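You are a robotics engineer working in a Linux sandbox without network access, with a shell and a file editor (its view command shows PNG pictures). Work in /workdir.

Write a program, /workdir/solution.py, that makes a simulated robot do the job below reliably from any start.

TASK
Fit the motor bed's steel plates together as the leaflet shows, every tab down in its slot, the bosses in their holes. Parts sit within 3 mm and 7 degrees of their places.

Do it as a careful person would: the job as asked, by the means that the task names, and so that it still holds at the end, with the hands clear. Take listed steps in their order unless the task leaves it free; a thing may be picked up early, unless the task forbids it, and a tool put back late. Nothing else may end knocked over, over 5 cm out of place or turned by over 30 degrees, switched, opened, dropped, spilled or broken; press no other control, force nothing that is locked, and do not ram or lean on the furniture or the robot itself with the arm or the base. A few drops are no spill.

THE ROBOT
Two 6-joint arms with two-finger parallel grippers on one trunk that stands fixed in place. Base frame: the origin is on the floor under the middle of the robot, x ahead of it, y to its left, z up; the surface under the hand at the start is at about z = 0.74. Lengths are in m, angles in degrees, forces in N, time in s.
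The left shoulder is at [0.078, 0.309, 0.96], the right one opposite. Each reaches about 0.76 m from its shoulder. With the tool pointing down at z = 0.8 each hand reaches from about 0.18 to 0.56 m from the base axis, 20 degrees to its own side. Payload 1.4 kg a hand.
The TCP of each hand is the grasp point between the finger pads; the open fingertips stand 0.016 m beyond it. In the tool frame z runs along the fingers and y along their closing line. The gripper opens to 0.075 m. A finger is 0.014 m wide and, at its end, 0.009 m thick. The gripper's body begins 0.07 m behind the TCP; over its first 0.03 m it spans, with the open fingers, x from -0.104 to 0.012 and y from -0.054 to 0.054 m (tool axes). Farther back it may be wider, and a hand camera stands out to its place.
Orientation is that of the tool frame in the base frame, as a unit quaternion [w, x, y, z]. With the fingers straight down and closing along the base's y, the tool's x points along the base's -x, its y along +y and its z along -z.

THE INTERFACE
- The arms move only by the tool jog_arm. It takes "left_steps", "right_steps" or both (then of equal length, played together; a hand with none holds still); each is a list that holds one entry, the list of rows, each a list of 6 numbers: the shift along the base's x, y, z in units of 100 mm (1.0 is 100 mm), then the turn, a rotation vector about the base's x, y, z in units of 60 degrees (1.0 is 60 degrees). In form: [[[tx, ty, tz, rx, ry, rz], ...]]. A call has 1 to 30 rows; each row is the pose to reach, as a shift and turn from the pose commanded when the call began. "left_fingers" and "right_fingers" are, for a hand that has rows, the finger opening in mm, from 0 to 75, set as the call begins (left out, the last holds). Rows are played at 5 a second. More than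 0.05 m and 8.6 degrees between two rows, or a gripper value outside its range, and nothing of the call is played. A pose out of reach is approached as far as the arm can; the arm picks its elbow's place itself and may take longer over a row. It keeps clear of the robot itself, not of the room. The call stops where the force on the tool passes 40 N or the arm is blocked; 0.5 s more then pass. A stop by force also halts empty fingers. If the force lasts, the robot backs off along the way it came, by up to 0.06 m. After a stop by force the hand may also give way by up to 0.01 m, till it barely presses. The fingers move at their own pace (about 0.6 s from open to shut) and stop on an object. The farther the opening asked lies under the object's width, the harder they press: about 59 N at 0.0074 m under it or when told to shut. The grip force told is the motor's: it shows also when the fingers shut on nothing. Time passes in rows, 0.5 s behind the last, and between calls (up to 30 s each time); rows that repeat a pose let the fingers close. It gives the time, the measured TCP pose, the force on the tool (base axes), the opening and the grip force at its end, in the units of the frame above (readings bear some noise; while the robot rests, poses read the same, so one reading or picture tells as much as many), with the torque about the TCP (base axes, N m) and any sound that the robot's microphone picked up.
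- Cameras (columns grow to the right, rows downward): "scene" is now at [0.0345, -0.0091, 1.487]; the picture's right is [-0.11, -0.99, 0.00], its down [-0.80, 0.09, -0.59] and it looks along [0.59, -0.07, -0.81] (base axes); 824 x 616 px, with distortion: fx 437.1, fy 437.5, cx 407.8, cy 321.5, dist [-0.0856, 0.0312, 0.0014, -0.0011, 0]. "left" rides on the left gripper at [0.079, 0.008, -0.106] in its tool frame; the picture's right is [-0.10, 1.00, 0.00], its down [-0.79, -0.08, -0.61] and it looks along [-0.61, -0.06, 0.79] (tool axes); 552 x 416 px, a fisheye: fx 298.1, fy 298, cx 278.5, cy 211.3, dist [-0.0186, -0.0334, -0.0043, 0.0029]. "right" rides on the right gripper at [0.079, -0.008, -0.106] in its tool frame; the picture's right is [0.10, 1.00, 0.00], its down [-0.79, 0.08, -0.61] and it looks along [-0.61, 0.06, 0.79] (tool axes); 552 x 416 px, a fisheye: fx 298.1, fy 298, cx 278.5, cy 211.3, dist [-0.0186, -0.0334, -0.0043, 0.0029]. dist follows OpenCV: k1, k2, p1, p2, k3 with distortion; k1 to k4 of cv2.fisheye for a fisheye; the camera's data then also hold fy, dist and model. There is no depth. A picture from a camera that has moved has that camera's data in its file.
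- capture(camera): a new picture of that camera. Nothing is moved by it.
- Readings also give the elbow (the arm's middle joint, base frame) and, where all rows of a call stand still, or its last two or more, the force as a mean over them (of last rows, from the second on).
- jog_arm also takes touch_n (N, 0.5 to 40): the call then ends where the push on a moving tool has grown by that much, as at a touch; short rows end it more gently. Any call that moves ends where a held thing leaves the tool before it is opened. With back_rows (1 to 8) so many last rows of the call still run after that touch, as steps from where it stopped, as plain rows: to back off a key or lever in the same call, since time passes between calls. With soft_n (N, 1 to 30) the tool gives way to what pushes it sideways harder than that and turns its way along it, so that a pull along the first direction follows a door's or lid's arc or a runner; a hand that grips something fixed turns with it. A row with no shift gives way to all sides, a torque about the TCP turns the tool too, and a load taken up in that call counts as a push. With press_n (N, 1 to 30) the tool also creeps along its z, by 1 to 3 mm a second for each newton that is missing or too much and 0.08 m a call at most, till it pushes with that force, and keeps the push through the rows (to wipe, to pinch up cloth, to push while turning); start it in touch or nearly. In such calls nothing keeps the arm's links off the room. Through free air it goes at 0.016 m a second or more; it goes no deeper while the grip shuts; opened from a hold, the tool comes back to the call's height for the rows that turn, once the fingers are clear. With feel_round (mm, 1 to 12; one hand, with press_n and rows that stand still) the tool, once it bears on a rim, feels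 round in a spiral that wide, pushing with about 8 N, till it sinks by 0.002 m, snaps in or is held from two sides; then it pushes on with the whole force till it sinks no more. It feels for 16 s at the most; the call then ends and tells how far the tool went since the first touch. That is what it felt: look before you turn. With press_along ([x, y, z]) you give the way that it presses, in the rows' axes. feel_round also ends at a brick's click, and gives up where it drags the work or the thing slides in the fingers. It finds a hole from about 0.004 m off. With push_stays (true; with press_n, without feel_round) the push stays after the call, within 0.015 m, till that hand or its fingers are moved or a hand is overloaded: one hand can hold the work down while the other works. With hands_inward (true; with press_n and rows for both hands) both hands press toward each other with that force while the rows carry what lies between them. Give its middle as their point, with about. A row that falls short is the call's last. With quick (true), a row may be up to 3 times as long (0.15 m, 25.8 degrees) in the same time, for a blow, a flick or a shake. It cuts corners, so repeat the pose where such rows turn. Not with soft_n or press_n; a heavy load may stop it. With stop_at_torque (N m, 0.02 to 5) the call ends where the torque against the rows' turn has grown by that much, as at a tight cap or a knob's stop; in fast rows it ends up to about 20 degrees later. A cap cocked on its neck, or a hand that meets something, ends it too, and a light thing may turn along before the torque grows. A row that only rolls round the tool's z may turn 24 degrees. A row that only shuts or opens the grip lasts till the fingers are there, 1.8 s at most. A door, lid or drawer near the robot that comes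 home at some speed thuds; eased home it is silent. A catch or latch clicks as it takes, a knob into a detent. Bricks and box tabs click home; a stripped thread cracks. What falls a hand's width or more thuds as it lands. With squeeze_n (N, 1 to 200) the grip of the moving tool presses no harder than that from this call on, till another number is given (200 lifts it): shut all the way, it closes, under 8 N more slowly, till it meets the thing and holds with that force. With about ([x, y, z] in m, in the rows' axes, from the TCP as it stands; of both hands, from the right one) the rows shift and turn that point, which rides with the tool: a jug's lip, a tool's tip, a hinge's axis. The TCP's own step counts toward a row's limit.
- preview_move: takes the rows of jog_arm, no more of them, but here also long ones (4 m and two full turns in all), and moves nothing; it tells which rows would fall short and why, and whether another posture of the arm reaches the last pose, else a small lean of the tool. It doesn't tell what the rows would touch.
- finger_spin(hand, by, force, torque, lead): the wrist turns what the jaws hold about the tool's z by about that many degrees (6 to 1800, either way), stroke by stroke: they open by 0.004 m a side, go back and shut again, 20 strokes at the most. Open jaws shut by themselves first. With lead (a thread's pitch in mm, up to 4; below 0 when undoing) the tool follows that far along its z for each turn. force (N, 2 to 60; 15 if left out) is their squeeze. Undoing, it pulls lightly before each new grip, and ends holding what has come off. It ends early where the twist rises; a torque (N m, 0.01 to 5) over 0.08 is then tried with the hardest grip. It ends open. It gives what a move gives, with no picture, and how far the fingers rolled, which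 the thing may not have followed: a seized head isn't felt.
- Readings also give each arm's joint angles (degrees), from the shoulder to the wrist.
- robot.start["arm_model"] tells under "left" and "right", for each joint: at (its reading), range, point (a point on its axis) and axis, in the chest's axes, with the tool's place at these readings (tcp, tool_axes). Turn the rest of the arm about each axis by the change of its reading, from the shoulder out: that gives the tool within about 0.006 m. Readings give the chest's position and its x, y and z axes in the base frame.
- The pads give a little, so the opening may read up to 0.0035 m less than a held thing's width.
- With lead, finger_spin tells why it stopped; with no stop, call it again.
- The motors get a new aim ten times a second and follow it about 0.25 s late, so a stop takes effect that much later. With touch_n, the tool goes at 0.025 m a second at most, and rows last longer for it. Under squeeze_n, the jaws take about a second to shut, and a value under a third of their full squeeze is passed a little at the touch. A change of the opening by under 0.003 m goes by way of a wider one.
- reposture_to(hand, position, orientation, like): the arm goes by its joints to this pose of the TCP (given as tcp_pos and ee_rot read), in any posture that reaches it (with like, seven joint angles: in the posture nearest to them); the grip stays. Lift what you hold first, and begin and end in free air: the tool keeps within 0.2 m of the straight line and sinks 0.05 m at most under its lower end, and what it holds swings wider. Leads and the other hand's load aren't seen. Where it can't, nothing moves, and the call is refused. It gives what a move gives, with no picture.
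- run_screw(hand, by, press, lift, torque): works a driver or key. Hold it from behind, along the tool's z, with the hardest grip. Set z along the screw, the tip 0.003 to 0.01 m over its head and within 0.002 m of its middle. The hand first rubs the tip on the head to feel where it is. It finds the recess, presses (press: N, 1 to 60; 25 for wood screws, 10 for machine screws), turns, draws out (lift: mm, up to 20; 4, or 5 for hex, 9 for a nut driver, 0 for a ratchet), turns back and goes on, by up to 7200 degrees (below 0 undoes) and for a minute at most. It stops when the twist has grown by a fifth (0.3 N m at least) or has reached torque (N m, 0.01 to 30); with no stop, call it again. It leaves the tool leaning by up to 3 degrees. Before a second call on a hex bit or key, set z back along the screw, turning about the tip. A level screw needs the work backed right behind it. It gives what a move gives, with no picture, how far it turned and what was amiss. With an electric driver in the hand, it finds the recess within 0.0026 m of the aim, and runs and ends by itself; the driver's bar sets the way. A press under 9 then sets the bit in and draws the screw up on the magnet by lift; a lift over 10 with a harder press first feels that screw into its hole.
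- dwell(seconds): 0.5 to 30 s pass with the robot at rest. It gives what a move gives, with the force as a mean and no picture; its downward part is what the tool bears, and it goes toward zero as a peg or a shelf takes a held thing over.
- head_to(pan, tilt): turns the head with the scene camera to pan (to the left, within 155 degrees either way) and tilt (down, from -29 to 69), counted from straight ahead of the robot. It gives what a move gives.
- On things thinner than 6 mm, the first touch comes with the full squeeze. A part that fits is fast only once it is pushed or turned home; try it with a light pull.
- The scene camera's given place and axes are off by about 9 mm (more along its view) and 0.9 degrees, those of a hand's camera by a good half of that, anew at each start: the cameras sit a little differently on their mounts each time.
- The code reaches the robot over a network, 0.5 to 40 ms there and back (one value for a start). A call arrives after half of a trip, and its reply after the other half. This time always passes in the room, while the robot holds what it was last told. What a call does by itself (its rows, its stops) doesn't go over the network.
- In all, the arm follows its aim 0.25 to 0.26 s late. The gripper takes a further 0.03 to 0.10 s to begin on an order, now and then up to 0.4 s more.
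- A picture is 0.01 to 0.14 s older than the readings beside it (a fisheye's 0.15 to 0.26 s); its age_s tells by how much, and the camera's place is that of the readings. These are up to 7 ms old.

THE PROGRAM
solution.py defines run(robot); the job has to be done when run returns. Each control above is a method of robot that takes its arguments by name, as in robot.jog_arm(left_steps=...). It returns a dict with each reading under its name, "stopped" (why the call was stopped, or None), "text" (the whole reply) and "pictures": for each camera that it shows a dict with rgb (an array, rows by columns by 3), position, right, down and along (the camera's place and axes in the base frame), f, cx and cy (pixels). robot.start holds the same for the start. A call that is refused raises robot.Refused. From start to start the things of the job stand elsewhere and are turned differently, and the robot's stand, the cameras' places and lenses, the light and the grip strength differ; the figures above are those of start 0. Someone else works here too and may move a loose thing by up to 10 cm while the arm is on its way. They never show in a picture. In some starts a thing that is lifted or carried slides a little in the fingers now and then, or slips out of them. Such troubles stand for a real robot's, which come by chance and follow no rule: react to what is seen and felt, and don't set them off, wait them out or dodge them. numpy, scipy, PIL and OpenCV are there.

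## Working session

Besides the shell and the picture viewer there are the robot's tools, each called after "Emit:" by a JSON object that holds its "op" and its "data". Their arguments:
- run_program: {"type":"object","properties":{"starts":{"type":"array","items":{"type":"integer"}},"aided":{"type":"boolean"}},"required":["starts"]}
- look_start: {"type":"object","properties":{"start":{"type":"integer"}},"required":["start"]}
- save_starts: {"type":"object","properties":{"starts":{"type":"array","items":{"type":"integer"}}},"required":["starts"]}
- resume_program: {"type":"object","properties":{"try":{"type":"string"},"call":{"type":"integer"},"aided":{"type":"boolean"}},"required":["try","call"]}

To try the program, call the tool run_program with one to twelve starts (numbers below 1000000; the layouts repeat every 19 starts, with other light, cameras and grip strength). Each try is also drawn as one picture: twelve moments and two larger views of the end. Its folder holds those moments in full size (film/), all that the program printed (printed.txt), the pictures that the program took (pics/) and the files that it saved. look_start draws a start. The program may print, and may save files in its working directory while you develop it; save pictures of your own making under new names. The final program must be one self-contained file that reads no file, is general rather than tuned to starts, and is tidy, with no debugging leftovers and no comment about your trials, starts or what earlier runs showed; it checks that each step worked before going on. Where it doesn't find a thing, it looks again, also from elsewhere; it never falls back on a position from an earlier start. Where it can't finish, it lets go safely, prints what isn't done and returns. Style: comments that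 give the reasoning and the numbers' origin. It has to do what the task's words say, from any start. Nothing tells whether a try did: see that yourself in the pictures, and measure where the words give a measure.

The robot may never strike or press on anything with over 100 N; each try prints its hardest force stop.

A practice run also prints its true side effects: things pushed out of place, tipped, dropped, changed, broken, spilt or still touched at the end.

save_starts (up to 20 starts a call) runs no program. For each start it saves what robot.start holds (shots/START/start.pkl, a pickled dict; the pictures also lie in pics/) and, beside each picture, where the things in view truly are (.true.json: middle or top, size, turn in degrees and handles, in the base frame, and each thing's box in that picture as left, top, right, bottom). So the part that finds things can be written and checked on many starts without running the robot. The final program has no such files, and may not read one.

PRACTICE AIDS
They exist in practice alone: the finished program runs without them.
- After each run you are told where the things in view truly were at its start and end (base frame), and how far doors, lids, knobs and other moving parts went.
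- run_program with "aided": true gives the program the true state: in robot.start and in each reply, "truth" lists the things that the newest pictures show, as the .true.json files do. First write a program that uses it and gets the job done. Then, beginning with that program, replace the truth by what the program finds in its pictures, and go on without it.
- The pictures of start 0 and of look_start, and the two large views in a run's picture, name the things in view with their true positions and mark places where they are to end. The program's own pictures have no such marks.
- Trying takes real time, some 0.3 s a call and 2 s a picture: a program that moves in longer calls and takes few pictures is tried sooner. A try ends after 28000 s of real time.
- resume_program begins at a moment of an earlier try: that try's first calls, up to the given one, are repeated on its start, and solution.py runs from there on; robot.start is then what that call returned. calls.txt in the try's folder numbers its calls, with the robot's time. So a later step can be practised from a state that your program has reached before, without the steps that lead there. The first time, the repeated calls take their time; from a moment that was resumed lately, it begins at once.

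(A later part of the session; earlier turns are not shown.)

View /workdir/runs/026_start31/film.png

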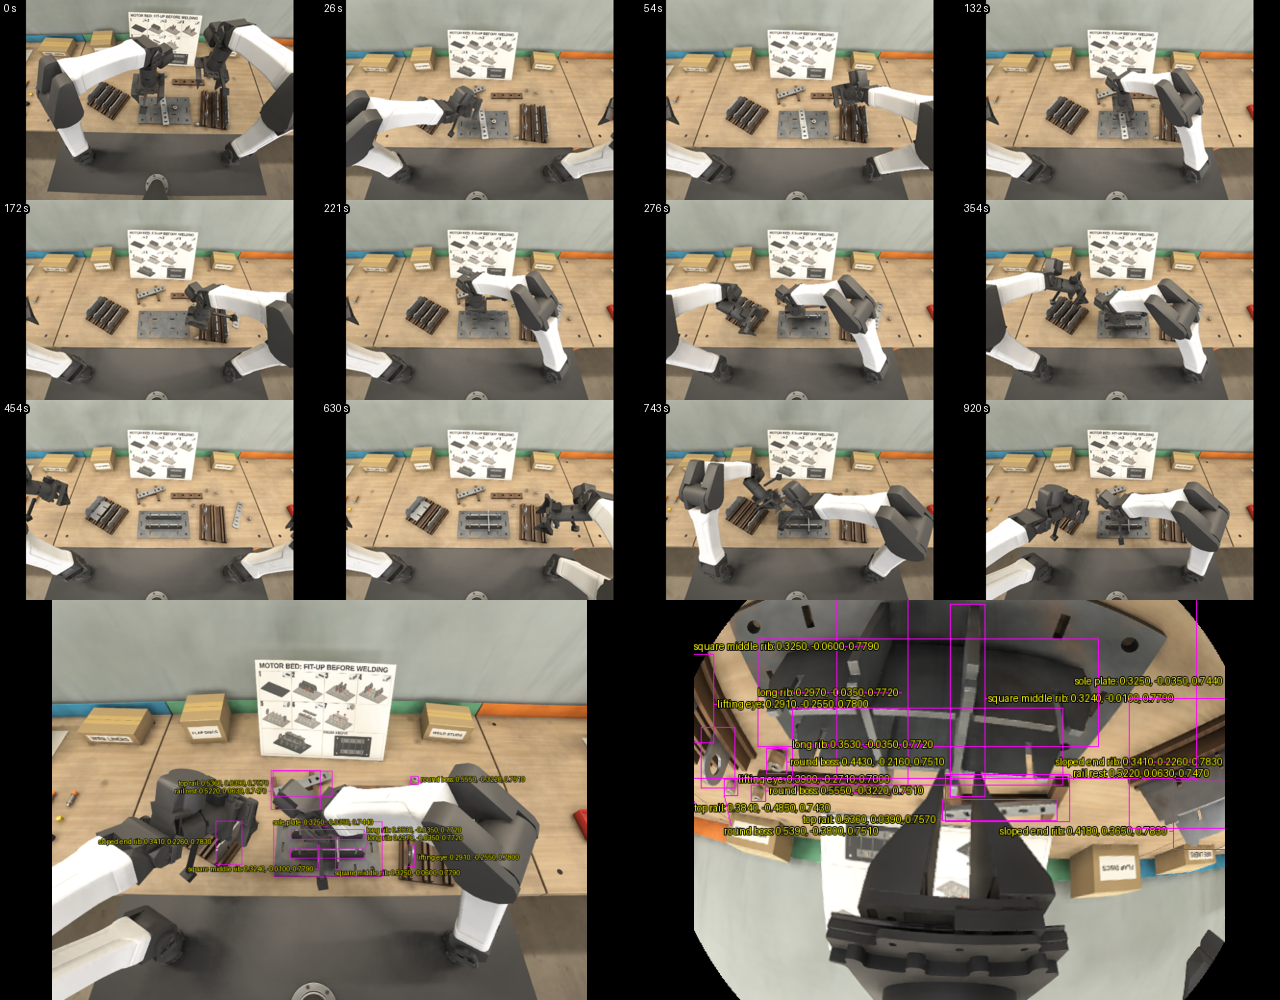

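```bash
cd /workdir && ls && ls runs | tail -30 && wc -l src/*.py
```

```text
a2.py
build.py
dev.py
e1.py
e10.py
e2.py
e3.py
e4.py
e5.py
e6.py
e7.py
e8.py
e9.py
ed.py
lg.py
mont.py
pics
rec.py
rect.py
runs
shots
solution.py
src
start0
t1.py
t10.py
t11.py
t12.py
t13.py
t14.py
t15.py
t16.py
t17.py
t18.py
t19.py
t2.py
t20.py
t21.py
t22.py
t23.py
t24.py
t25.py
t26.py
t27.py
t28.py
t29.py
t3.py
t30.py
t31.py
t32.py
t33.py
t34.py
t35.py
t36.py
t37.py
t38.py
t39.py
t4.py
t40.py
t41.py
t42.py
t43.py
t44.py
t45.py
t46.py
t47.py
t48.py
t49.py
t5.py
t50.py
t51.py
t52.py
t53.py
t54.py
t55.py
t56.py
t57.py
t58.py
t59.py
t6.py
t60.py
t61.py
t62.py
t63.py
t64.py
t7.py
t8.py
t9.py
tr.sh
v
xbase.py
xkin.py
xkin2.py
023_start20
023_start22
023_start24
023_start27
023_start28
023_start30
023_start31
023_start35
023_start37
024_start38
024_start39
024_start40
024_start41
024_start43
024_start45
024_start47
024_start48
024_start49
024_start51
025_start50
025_start53
025_start54
025_start56
025_start59
025_start60
025_start62
025_start64
025_start66
025_start67
026_start31
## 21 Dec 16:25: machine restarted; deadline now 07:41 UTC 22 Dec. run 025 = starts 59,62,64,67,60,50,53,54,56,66
   117 src/a_math.py
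   233 src/b_shapes.py
   358 src/c_vision.py
   187 src/d_arm_model.py
   183 src/e_arm.py
   225 src/f_bench.py
   210 src/g_survey.py
   132 src/gg_search.py
   357 src/h_plan.py
   109 src/i_handle.py
   234 src/ii_drag.py
   234 src/j_fit.py
   160 src/k_run.py
  2739 total
```

```bash
cd /workdir && cat build.py rec.py e7.py e10.py ed.py tr.sh; cat v/limit; free -m
```

```text
import glob,sys
s=''.join(open(f).read() for f in sorted(glob.glob('/workdir/src/*.py')))
if len(sys.argv)==1: s=''.join(l for l in s.splitlines(True) if not l.rstrip().endswith('#DEV'))
for f in sys.argv[1:]: s+='\n\n'+open(f).read()
open('/workdir/solution.py','w').write(s); compile(s,'s','exec'); print(s.count('\n'),'lines')
# dev only: records every reply (without pixels) so that a run can be replayed offline
import pickle,time,traceback,os
class Recorder:
    def __init__(s,robot):
        s._r=robot; s.start=robot.start; s.Refused=robot.Refused; s.log=[('start',{},s._strip(robot.start))]
    def _strip(s,r):
        r=dict(r); r['pictures']={k:{a:b for a,b in p.items() if a!='rgb'} for k,p in r.get('pictures',{}).items()}; return r
    def __getattr__(s,name):
        def f(**kw):
            try: r=getattr(s._r,name)(**kw)
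            except s.Refused as e: s.log.append((name,kw,{'refused':str(e)})); raise
            s.log.append((name,kw,s._strip(r))); return r
        return f
    def save(s): pickle.dump(s.log,open('log.pkl','wb'))
UNITS=np.r_[[1000]*3,[1/DEG]*3]
np.set_printoptions(precision=2,suppress=True,linewidth=200)
_T={'r':None,'f':None,'t0':time.time()}
def _fmt(w):
    if isinstance(w,(float,np.floating)): return '%.2f'%w
    if isinstance(w,np.ndarray): return '['+' '.join('%.2f'%x if np.abs(w).max()>0.9 or w.size!=3 else '%.3f'%x for x in w.ravel())+']'
    if isinstance(w,(tuple,list)): return '('+' '.join(map(_fmt,w))+')'
    return str(w)
def trace(*w):
    line=' '.join(map(_fmt,w))
    if _T['r'] is None: print(line); return
    if _T['f'] is None: _T['f']=open('trace.txt','w')
    _T['f'].write('%d %s\n'%(len(_T['r'].log)-1+_T.get('base',0),line)); _T['f'].flush()
def _overlay(view,things,others,scale=2):
    im=cv2.resize(view.rgb[...,::-1],None,fx=scale,fy=scale,interpolation=cv2.INTER_CUBIC); e=Edges(view,things,others,3.0)
    if len(e):
        _,px,n=e.draw(np.eye(4)); w,c=e.look(px,n,2); m=(c*np.exp(-0.5*(w/0.8)**2)).max(1)
        for p,g in zip(px,m): cv2.circle(im,tuple(int(round(v*8)) for v in ((p+0.5)*scale-0.5)),6,(0,255,0) if g>0.3 else (0,0,255),-1,cv2.LINE_AA,3)
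    return im
def show(name,views,things,others,extra=None):
    if _T['r'] is None: return
    memo={}; pickle.dump([_pack([things,others,extra,[v.blockers for v in views]],memo),[(dict(v.picture,rgb=cv2.imencode('.png',v.rgb)[1]),v.pose,cv2.imencode('.png',v.usable)[1],v.anchored) for v in views]],open('s%04d_%s.pkl'%(len(_T['r'].log)-1,name),'wb'))
    ims=[]
    for v in views:
        im=_overlay(v,things,others); c=np.clip(v.project(things[0].middle).round().astype(int),(180,150),v.size-np.array([180,150]))*2
        ims.append(im[c[1]-300:c[1]+300,c[0]-360:c[0]+360])
    cv2.imwrite('s%04d_%s.jpg'%(len(_T['r'].log)-1,name),np.hstack(ims),[1,88])
def _shapes():
    d={s.name:s for s in (SOLE,LONG_RIB,MIDDLE_RIB,END_RIB,EYE,RAIL,BOSS,LONG_STAND,SHORT_STAND,REST,BLOCK,LEAFLET,DECK,PALM,CAMERA)}
    d.update({'finger':FINGERS[1],'finger-':FINGERS[-1],'arm':LIMBS[3],'arm1':LIMBS[1],'arm2':LIMBS[2]}); return d
def _pack(o,memo):
    if id(o) in memo: return ('ref',memo[id(o)])
    if isinstance(o,Shape): return ('shape',[k for k,v in _shapes().items() if v is o][0])
    if isinstance(o,Link): return ('link',)
    if isinstance(o,(Bench,Arm,Thing,View,Calibration)):
        memo[id(o)]=n=len(memo); d=dict(o.__dict__)
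        if isinstance(o,View): d={k:d[k] for k in ('focal','centre','dist','fisheye','pose','size','usable')}
        return ('obj',n,type(o).__name__,{k:_pack(v,memo) for k,v in d.items()})
    if isinstance(o,dict): return ('dict',[(_pack(k,memo),_pack(v,memo)) for k,v in o.items()])
    if isinstance(o,(list,tuple,set)): return (type(o).__name__,[_pack(v,memo) for v in o])
    return ('val',o)
def _unpack(p,link,memo):
    k=p[0]
    if k=='ref': return memo[p[1]]
    if k=='shape': return _shapes()[p[1]]
    if k=='link': return link
    if k=='obj':
        o=memo[p[1]]=object.__new__(globals()[p[2]]); o.__dict__.update({a:_unpack(v,link,memo) for a,v in p[3].items()}); return o
    if k=='dict': return {_unpack(a,link,memo):_unpack(v,link,memo) for a,v in p[1]}
    if k in('list','tuple','set'): return {'list':list,'tuple':tuple,'set':set}[k](_unpack(v,link,memo) for v in p[1])
    return p[1]
def checkpoint(bench):
    if _T['r'] is None: return
    _T['r'].save()
    if os.path.exists('/workdir/v/stop') or time.time()-_T['t0']>float(open('/workdir/v/limit').read()): raise KeyboardInterrupt
    n=len(_T['r'].log)-1
    while _T['r'].log[n][0]=='capture': n-=1
    n+=_T.get('base',0); trace('checkpoint',n,'t',bench.link.reading['time'],'wall',int(time.time()-_T['t0']),'cpu',int(time.process_time()),'MB',__import__('resource').getrusage(0).ru_maxrss//1000); pickle.dump(_pack(bench,{}),open('cp%d.pkl'%n,'wb'))
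def restore(path,robot):
    b=_unpack(pickle.load(open(path,'rb')),Link(robot),{}); b.fixtures=[t for t in b.fixtures if t.shape is not DECK]
    for o,fresh in [(t,Thing(t.shape,t.pose)) for t in b.things+b.missing]+[(a,Arm(b.link,a.hand)) for a in b.arms.values()]+[(b,Bench(robot))]:
        for k,v in fresh.__dict__.items(): o.__dict__.setdefault(k,v)
    return b
def load_shown(path):
    p,V=pickle.load(open(path,'rb')); things,others,extra,bl=_unpack(p,None,{}); views=[]
    for (pic,ps,us,an),b in zip(V,bl):
        v=View(dict(pic,rgb=cv2.imdecode(pic['rgb'],1))); v.pose=ps; v.usable=cv2.imdecode(us,0); v.anchored=an; v.blockers=b; views.append(v)
    return views,things,others,extra
def peek(arm,goal):
    b=_T.get('peek')
    if b is None: return
    drift,cal=arm.drift,arm.calibration; learn=cal.learn; cal.learn=lambda *a:None
    views=[b.look(h) for h in (arm.hand,other(arm.hand))]; del cal.learn
    tool=arm.tool; seen=to_six(inverse(goal)@tool@arm.grip)*UNITS
    r=refit(views,arm.held,b.things,spreads((2,0.7,2),(1.0,2,0.5)),frame=tool)
    trace('     peek by camera',seen,'in hand',r.six*UNITS,r.support); show('peek',views,[arm.held,b.sole]+b.fitted,b.things,(tool@arm.grip,tool)); arm.drift=drift
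def run(robot):
    cv2.setNumThreads(1)
    robot=Recorder(robot); _T['r']=robot
    try:
        if robot.start['time']>1:
            path,n=open('/workdir/v/resume.txt').read().split(); _T['base']=int(n); open('base.txt','w').write(path+' '+n); b=restore('/workdir/runs/%s/cp%s.pkl'%(path,n),robot)
        else:
            b=Bench(robot); survey(b)
        if os.path.exists('/workdir/v/peek'): _T['peek']=b
        do_job(b); any(attempt(b,clear_hands) for _ in range(4)); trace('END',len(open_places(b)),'open')
    except BaseException:
        trace(traceback.format_exc()); print(traceback.format_exc(limit=-1,chain=False)[-300:])
    finally: robot.save()
def run(robot):
    cv2.setNumThreads(1)
    robot=Recorder(robot); _T['r']=robot
    try:
        path,n=open('/workdir/v/resume.txt').read().split()[:2]; _T['base']=int(n); open('base.txt','w').write(path+' '+n); b=restore('/workdir/runs/%s/cp%s.pkl'%(path,n),robot)
        want=len(open_places(b))-int((open('/workdir/v/resume.txt').read().split()+[1])[2]); bad=0
        while len(open_places(b))>want and bad<6:
            checkpoint(b); bad+=not attempt(b,next_step)
        checkpoint(b); trace('END',len(open_places(b)),'open')
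    except BaseException:
        trace(traceback.format_exc()); print(traceback.format_exc(limit=-1,chain=False)[-300:])
    finally: robot.save()
def sub(f,a,b,n=1):
    p='/workdir/src/'+f if not f.startswith('/') else f; s=open(p).read()
    assert s.count(a)>=1, 'not found: '+a[:60]
    assert n!=1 or s.count(a)==1, 'ambiguous: '+a[:60]
    open(p,'w').write(s.replace(a,b))
def redef(f,name,new):
    """replace a top-level def/class or a method (name 'Class.method')"""
    import ast
    p='/workdir/src/'+f; s=open(p).read(); node=ast.parse(s)
    for part in name.split('.'): node=[n for n in node.body if getattr(n,'name',None)==part][0]
    L=s.split('\n'); a=min([node.lineno]+[d.lineno for d in node.decorator_list])-1
    new=new.strip('\n')
    open(p,'w').write('\n'.join(L[:a]+(new.split('\n') if new else [])+L[node.end_lineno+(0 if new else 1+('.' not in name)):]))
#!/bin/bash
# brief trace: tr.sh run [from] [to]
grep -E "TAKE|PUT|NUDGE|DRAG|PASS|TROUBLE|LOSE|FOUND|FITTED|candidate|stuck|drawn|END|Error|^[0-9]+ \(" runs/$1/trace.txt | awk -v a=${2:-0} -v b=${3:-99999} '$1>=a && $1<=b' | cut -c1-170
6000
               total        used        free      shared  buff/cache   available
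Mem:            3987         334        3690          13         172        3652
Swap:              0           0           0
```

```bash
cd /workdir && cat src/a_math.py src/b_shapes.py
```

```text
import copy
import functools
import itertools

import cv2
import numpy as np

MM = 0.001
DEG = np.pi / 180
TABLE = 0.74                      # height of the bench top, from the task
HANDS = ("left", "right")
EX, EY, EZ = np.eye(3)


# --------------------------------------------------------------------------------------
# Poses are 4x4 matrices; a small change of pose is six numbers (shift, rotation vector).
# --------------------------------------------------------------------------------------

def rotation(vector):
    return cv2.Rodrigues(np.asarray(vector, float))[0]


def rotation_vector(matrix):
    skew = np.array([matrix[2, 1] - matrix[1, 2], matrix[0, 2] - matrix[2, 0], matrix[1, 0] - matrix[0, 1]]) / 2
    sine, cosine = np.linalg.norm(skew), (np.trace(matrix) - 1) / 2
    if cosine < -0.99:            # near a half turn the skew part says nothing
        return cv2.Rodrigues(np.ascontiguousarray(matrix))[0].ravel()
    return skew * (np.arctan2(sine, cosine) / sine if sine > 1e-12 else 1.0)


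def pose(position=(0, 0, 0), axes=None):
    out = np.eye(4)
    out[:3, 3] = position
    if axes is not None:
        out[:3, :3] = axes
    return out


def shift(x=0.0, y=0.0, z=0.0):
    return pose((x, y, z))


def turn(axis, degrees):
    return pose(axes=rotation(np.asarray(axis) * degrees * DEG))


def inverse(t):
    return pose(-t[:3, :3].T @ t[:3, 3], t[:3, :3].T)


def from_six(six):
    return pose(six[:3], rotation(six[3:]))


def to_six(t):
    return np.r_[t[:3, 3], rotation_vector(t[:3, :3])]


def difference(a, b):
    """Shift and turn, in the axes both are given in, that lead from pose b to pose a."""
    return np.r_[a[:3, 3] - b[:3, 3], rotation_vector(a[:3, :3] @ b[:3, :3].T)]


def moved(t, six):
    """The opposite of difference: pose t shifted, and turned about its own origin."""
    return pose(t[:3, 3] + six[:3], rotation(six[3:]) @ t[:3, :3])


def about(point, change):
    """The motion that applies `change` with `point` as its origin."""
    return pose(point) @ change @ pose(-np.asarray(point))


def apply(t, points):
    return points @ t[:3, :3].T + t[:3, 3]


def unit(v):
    return v / np.maximum(np.linalg.norm(v, axis=-1, keepdims=True), 1e-12)


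def cross(a, b):
    """np.cross without its overhead."""
    return np.stack([a[..., 1] * b[..., 2] - a[..., 2] * b[..., 1],
                     a[..., 2] * b[..., 0] - a[..., 0] * b[..., 2],
                     a[..., 0] * b[..., 1] - a[..., 1] * b[..., 0]], -1)


def angle_between(a, b):
    """In degrees."""
    return np.arccos(np.clip(np.dot(unit(a), unit(b)), -1, 1)) / DEG


def orthonormal(axes):
    u, _, vt = np.linalg.svd(axes)
    return u @ vt


def from_quaternion(q):
    w, v = q[0], np.asarray(q[1:], float)
    return rotation(unit(v) * 2 * np.arctan2(np.linalg.norm(v), w))


def to_quaternion(axes):
    v = rotation_vector(axes)
    half = np.linalg.norm(v) / 2
    return [float(np.cos(half)), *(float(c) for c in unit(v) * np.sin(half))]


def heading(v):
    return np.arctan2(v[1], v[0]) / DEG


def spreads(shift_mm, turn_deg):
    """Six standard deviations from one or three of each kind; 0 means that it cannot move that way."""
    return np.r_[np.broadcast_to(shift_mm, 3) * MM, np.broadcast_to(turn_deg, 3) * DEG]


# --------------------------------------------------------------------------------------
# Shapes. Everything on the bench is made of prisms: an outline with holes, drawn out.
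# --------------------------------------------------------------------------------------

class Prism:
    """Outline and holes in mm, drawn out from low to high along z or (for plates on edge) along y."""
    CELL = 0.5 * MM
    RIM = 0.06                    # distances to the outline are tabled this far around it

    def __init__(self, outline, low, high, holes=(), along="z"):
        self.axes = np.eye(3) if along == "z" else np.array([EX, EZ, -EY])
        self.low, self.high = low * MM, high * MM
        self.loops = [self._wound(outline, 1)] + [self._wound(hole, -1) for hole in holes]
        self.box = np.array([[*self.loops[0].min(0), self.low], [*self.loops[0].max(0), self.high]])
        self.corner = self.box[0, :2] - self.RIM
        size = np.ceil((self.box[1, :2] + self.RIM - self.corner) / self.CELL).astype(int)
        solid = np.zeros(size[::-1], np.uint8)
        cv2.fillPoly(solid, [np.round((loop - self.corner) / self.CELL * 16).astype(np.int32) for loop in self.loops],
                     1, shift=4)
        self.volume = solid.sum() * self.CELL ** 2 * (self.high - self.low)
        outside, inside = (cv2.distanceTransform(mask, cv2.DIST_L2, cv2.DIST_MASK_PRECISE) for mask in (1 - solid, solid))
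        self.table = ((outside - np.maximum(inside - 1, 0)) * self.CELL).astype(np.float16)

    @staticmethod
    def _wound(loop, sense):
        """Wound so that the material lies to the left."""
        loop = np.array(loop, float) * MM
        area = np.sum(loop[:, 0] * np.roll(loop[:, 1], -1) - loop[:, 1] * np.roll(loop[:, 0], -1))
        return loop if area * sense > 0 else loop[::-1]

    def _outline_distance(self, flat):
        cell = np.rint((flat - self.corner) / self.CELL).astype(int)
        return self.table[np.clip(cell[..., 1], 0, self.table.shape[0] - 1),
                          np.clip(cell[..., 0], 0, self.table.shape[1] - 1)].astype(float)

    def distance(self, points):
        """From the surface, negative inside; never told as more than about RIM sideways."""
        local = points @ self.axes.T
        side = self._outline_distance(local[..., :2])
        face = np.maximum(self.low - local[..., 2], local[..., 2] - self.high)
        return np.minimum(np.maximum(side, face), 0) + np.hypot(np.maximum(side, 0), np.maximum(face, 0))

    def hides(self, eye, points):
        """Which of the lines from the eye to the points pass through the prism."""
        eye, rays = self.axes @ eye, (points - eye) @ self.axes.T
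        rays[np.abs(rays) < 1e-9] = 1e-9
        near, far = (self.box[0] + 0.1 * MM - eye) / rays, (self.box[1] - 0.1 * MM - eye) / rays
        enter = np.maximum(np.minimum(near, far).max(1), 0)
        leave = np.minimum(np.maximum(near, far).min(1), 1)
        hidden = enter < leave
        if hidden.any():
            along = enter[hidden, None] + (leave - enter)[hidden, None] * np.linspace(0.02, 0.98, 9)
            inside = self._outline_distance(eye[:2] + along[..., None] * rays[hidden, None, :2]) < -0.2 * MM
            hidden[hidden] = inside.any(1)
        return hidden

    def edges(self):
        """Each edge as its two ends, the normals of its two faces, and whether it is a sharp one."""
        out = []
        for loop in self.loops:
            ahead = unit(np.roll(loop, -1, 0) - loop)
            outward = np.c_[ahead[:, 1], -ahead[:, 0], np.zeros(len(loop))]
            for i, (a, b) in enumerate(zip(loop, np.roll(loop, -1, 0))):
                out.append(([*a, self.high], [*b, self.high], EZ, outward[i], True))
                out.append(([*a, self.low], [*b, self.low], -EZ, outward[i], True))
                out.append(([*a, self.low], [*a, self.high], outward[i - 1], outward[i],
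                            outward[i - 1] @ outward[i] < np.cos(25 * DEG)))
        return [(*(np.array(v) @ self.axes for v in edge[:4]), edge[4]) for edge in out]


class Shape:
    """Prisms (or bare lines, in mm), with points strewn along their edges for the cameras to look for."""

    def __init__(self, name, prisms, spacing=1.0 * MM, lines=()):
        self.name, self.prisms, self.spacing = name, prisms, spacing
        edges = [edge for prism in prisms for edge in prism.edges()]
        edges += [(a * MM, b * MM, EX, -EX, True) for line in lines for a, b in zip(line, line[1:])]
        rows = []
        for number, (a, b, first, second, sharp) in enumerate(edges):
            length = np.linalg.norm(b - a)
            count = max(1, round(length / spacing))
            for t in (np.arange(count) + 0.5) / count:
                rows.append([*(a + t * (b - a)), *((b - a) / length), *first, *second, sharp, number])
        rows = np.array(rows)
        # Where two prisms meet, an edge may lie buried in the other one.
        rows = rows[self.distance(rows[:, :3] + 0.6 * MM * (rows[:, 6:9] + rows[:, 9:12])) > 0]
        self.points, self.tangents, self.first, self.second = (rows[:, i:i + 3] for i in (0, 3, 6, 9))
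        self.sharp, self.edge = rows[:, 12] > 0, rows[:, 13].astype(int)
        # Golden-ratio ranks: the points under any rank are spread evenly, so far things can be thinned out.
        order = np.lexsort((np.arange(len(rows)), np.round(self.first @ [1, 2, 3], 3) * self.sharp))
        self.rank = np.empty(len(rows))
        self.rank[order] = np.arange(len(rows)) * 0.6180339887 % 1
        self.probes = self.points[self.rank < spacing / (4 * MM)]   # enough to feel for collisions
        core = (self.points - 2.4 * MM * (self.first + self.second))[self.sharp & (self.rank < spacing / (4 * MM))]
        self.core = core[self.distance(core) < -1.8 * MM]           # well inside it
        self.box = np.array([self.points.min(0), self.points.max(0)])
        self.middle = self.box.mean(0)
        self.mass = 7850 * sum(prism.volume for prism in prisms)    # if it is of steel
        self.radius = np.linalg.norm(self.points - self.middle, axis=1).max()

    def distance(self, points):
        return np.min([np.ones(len(points))] + [prism.distance(points) for prism in self.prisms], 0)

    def hides(self, eye, points):
        return np.any([np.zeros(len(points), bool)] + [prism.hides(eye, points) for prism in self.prisms], 0)


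def rectangle(x, y, length, width):
    return [(x + a * length / 2, y + b * width / 2) for a, b in ((-1, -1), (1, -1), (1, 1), (-1, 1))]


def circle(x, y, diameter, corners=24):
    angles = np.arange(corners) * 2 * np.pi / corners
    return np.c_[x + diameter / 2 * np.cos(angles), y + diameter / 2 * np.sin(angles)]


def both_ways(*values):
    return [sign * value for value in values for sign in (-1, 1)]


def plate(name, half, holes=()):
    """A 5 mm plate on edge, from the half of its outline at x > 0; z = 0 is its shoulder on the sole plate."""
    outline = list(half) + [(-x, z) for x, z in half[::-1]]
    return Shape(name, [Prism(outline, -2.5, 2.5, holes, along="y")])


def tab(x, width, root, tip):
    """Outline of a tab, from smaller to larger x."""
    cut = tip - np.sign(tip - root)
    return [(x - width / 2, root), (x - width / 2, cut), (x - width / 2 + 1, tip),
            (x + width / 2 - 1, tip), (x + width / 2, cut), (x + width / 2, root)]


def notch(x, mouth, bottom):
    """Outline of a 6 mm notch with 2 mm lead-ins, from smaller to larger x."""
    lead = mouth + 2 * np.sign(bottom - mouth)
    return [(x - 5, mouth), (x - 3, lead), (x - 3, bottom), (x + 3, bottom), (x + 3, lead), (x + 5, mouth)]


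def stand(name, length, width, grooves):
    """A board with a pair of battens for each groove."""
    battens = [Prism(rectangle(0, y + side, length - 4, 8), 8, 26) for y in grooves for side in (-8, 8)]
    return Shape(name, [Prism(rectangle(0, 0, length, width), 0, 8)] + battens, 1.5 * MM)


# All sizes in mm, measured on close pictures of the parts.
SOLE = Shape("sole plate", [Prism(
    rectangle(0, 0, 164, 290), -8, 0,
    [rectangle(x, y, 5.8, 24.8) for x in both_ways(28) for y in both_ways(50)]
    + [rectangle(x, y, 18.8, 5.8) for x in both_ways(58) for y in both_ways(75)]
    + [rectangle(0, y, 30.8, 5.8) for y in both_ways(125)]
    + [circle(x, y, 13) for x in both_ways(62) for y in both_ways(122)])])
LONG_RIB = plate("long rib", tab(50, 24, 0, -7.4) + [(100, 0), (100, 31), (87, 56)]
                 + notch(75, 56, 27.7)[::-1] + notch(25, 56, 27.7)[::-1])
MIDDLE_RIB = plate("square middle rib", notch(28, 0, 28.3) + [(62, 0), (62, 56)] + tab(46, 16, 56, 62.5)[::-1])
END_RIB = plate("sloped end rib", notch(28, 0, 28.3) + tab(58, 18, 0, -7.4) + [(78, 0), (78, 10), (60, 56)]
                + tab(46, 16, 56, 62.5)[::-1])
EYE = plate("lifting eye", [(15, -7.4), (15, 0), (24, 0)]
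            + [(24 * np.cos(a * DEG), 32 + 24 * np.sin(a * DEG)) for a in range(0, 90, 12)], [circle(0, 33, 22.6)])
RAIL = Shape("top rail", [Prism(
    rectangle(0, 0, 186, 34), -3.5, 3.5,
    [rectangle(x, 0, 6.4, 17.2) for x in both_ways(25, 75)] + [circle(x, 0, 12.8) for x in both_ways(50)])])
BOSS = Shape("round boss", [Prism(circle(0, 0, 21.6, 32), -8, 8, [circle(0, 0, 8, 16)]),
                            Prism(circle(0, 0, 12), -14.5, -8)], 0.8 * MM)
LONG_STAND = stand("long plate stand", 224, 150, (-55, 0, 55))
SHORT_STAND = stand("short plate stand", 174, 196, both_ways(26, 78))
REST = Shape("rail rest", [Prism(rectangle(0, y, 118, 16), 0, 14) for y in both_ways(63)]
             + [Prism(rectangle(0, 0, 16, 110), 0, 5)], 1.5 * MM)
BLOCK = Shape("boss block", [Prism(rectangle(0, 0, 40, 200), 0, 12, [circle(0, y, 13.6) for y in both_ways(26, 78)])])
LEAFLET = Shape("leaflet", [Prism(rectangle(147, 0, 294, 424), -2, 0)], 3 * MM)
# The robot's deck and mast, with the 12 mm that it wants its arms to stay off them.
DECK = Shape("robot's deck", [Prism(rectangle(112, 0, 100, 900), 820, 894), Prism(circle(0, 0, 130, 12), 894, 1400)], 6 * MM)
PLATES = (LONG_RIB, MIDDLE_RIB, END_RIB, EYE)
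PARTS = (*PLATES, RAIL, BOSS)


class Thing:
    """A shape at a place."""

    def __init__(self, shape, place):
        self.shape, self.pose = shape, place
        self.home = None          # of a part that is fitted: its pose by the leaflet
        self.tried = []           # the ways in which it has been taken up
        self.moves = 0            # how often it has been moved only to lie better
        self.balks = 0            # troubles with it since it was last taken up or put down
        self.likely = []          # where it would come to rest if it slipped from the fingers

    @property
    def middle(self):
        return apply(self.pose, self.shape.middle)

    @property
    def probes(self):
        return apply(self.pose, self.shape.probes)

    def nearest(self, points, limit):
        """Distance to the nearest of the points, negative if one is inside, `limit` at most."""
        local = (points - self.pose[:3, 3]) @ self.pose[:3, :3]
        local = local[np.all((local > self.shape.box[0] - limit) & (local < self.shape.box[1] + limit), 1)]
        return min(limit, self.shape.distance(local).min()) if len(local) else limit

    def overlaps(self, others):
        """Whether it lies some millimetres deep in one of the others."""
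        return any(a.nearest(apply(b.pose, b.shape.core), MM) < -0.5 * MM for other in others for a, b in ((self, other), (other, self))
                   if np.linalg.norm(a.middle - b.middle) < a.shape.radius + b.shape.radius)


BODY = Thing(DECK, np.eye(4))


class Obstacles:
    """The bench top, the things on it, a wall at the back that stands for the leaflet and the boxes, and the robot."""
    FAR = 25 * MM                 # any larger clearance is told as this
    SHYNESS = 32 * MM             # the robot refuses to bring its arms nearer to each other than about this

    def __init__(self, things, wall=np.inf, floor=TABLE, arm=()):
        self.things, self.wall, self.floor = [BODY, *things, *arm], wall, floor
        self.pads = np.r_[np.zeros(1 + len(things)), np.full(len(arm), self.SHYNESS)]
        self.probes = [thing.probes for thing in self.things]
        self.low, self.high = (np.array([end(p, 0) for p in self.probes]).reshape(-1, 3) + sign * (self.pads[:, None] + 3 * MM)
                               for end, sign in ((np.min, -1), (np.max, 1)))

    def clearance(self, movers, least=FAR):
        for mover in movers:
            probes = mover.probes
            low, high = probes.min(0), probes.max(0)
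            least = min(least, low[2] - self.floor, self.wall - high[0])
            for i in np.flatnonzero(np.all((self.low < high + least) & (self.high > low - least), 1)):
                pad = self.pads[i] * (mover.shape not in PARTS)
                limit = max(least, 0) + pad
                least = min(least, self.things[i].nearest(probes, limit) - pad, mover.nearest(self.probes[i], limit) - pad)
        return least
```

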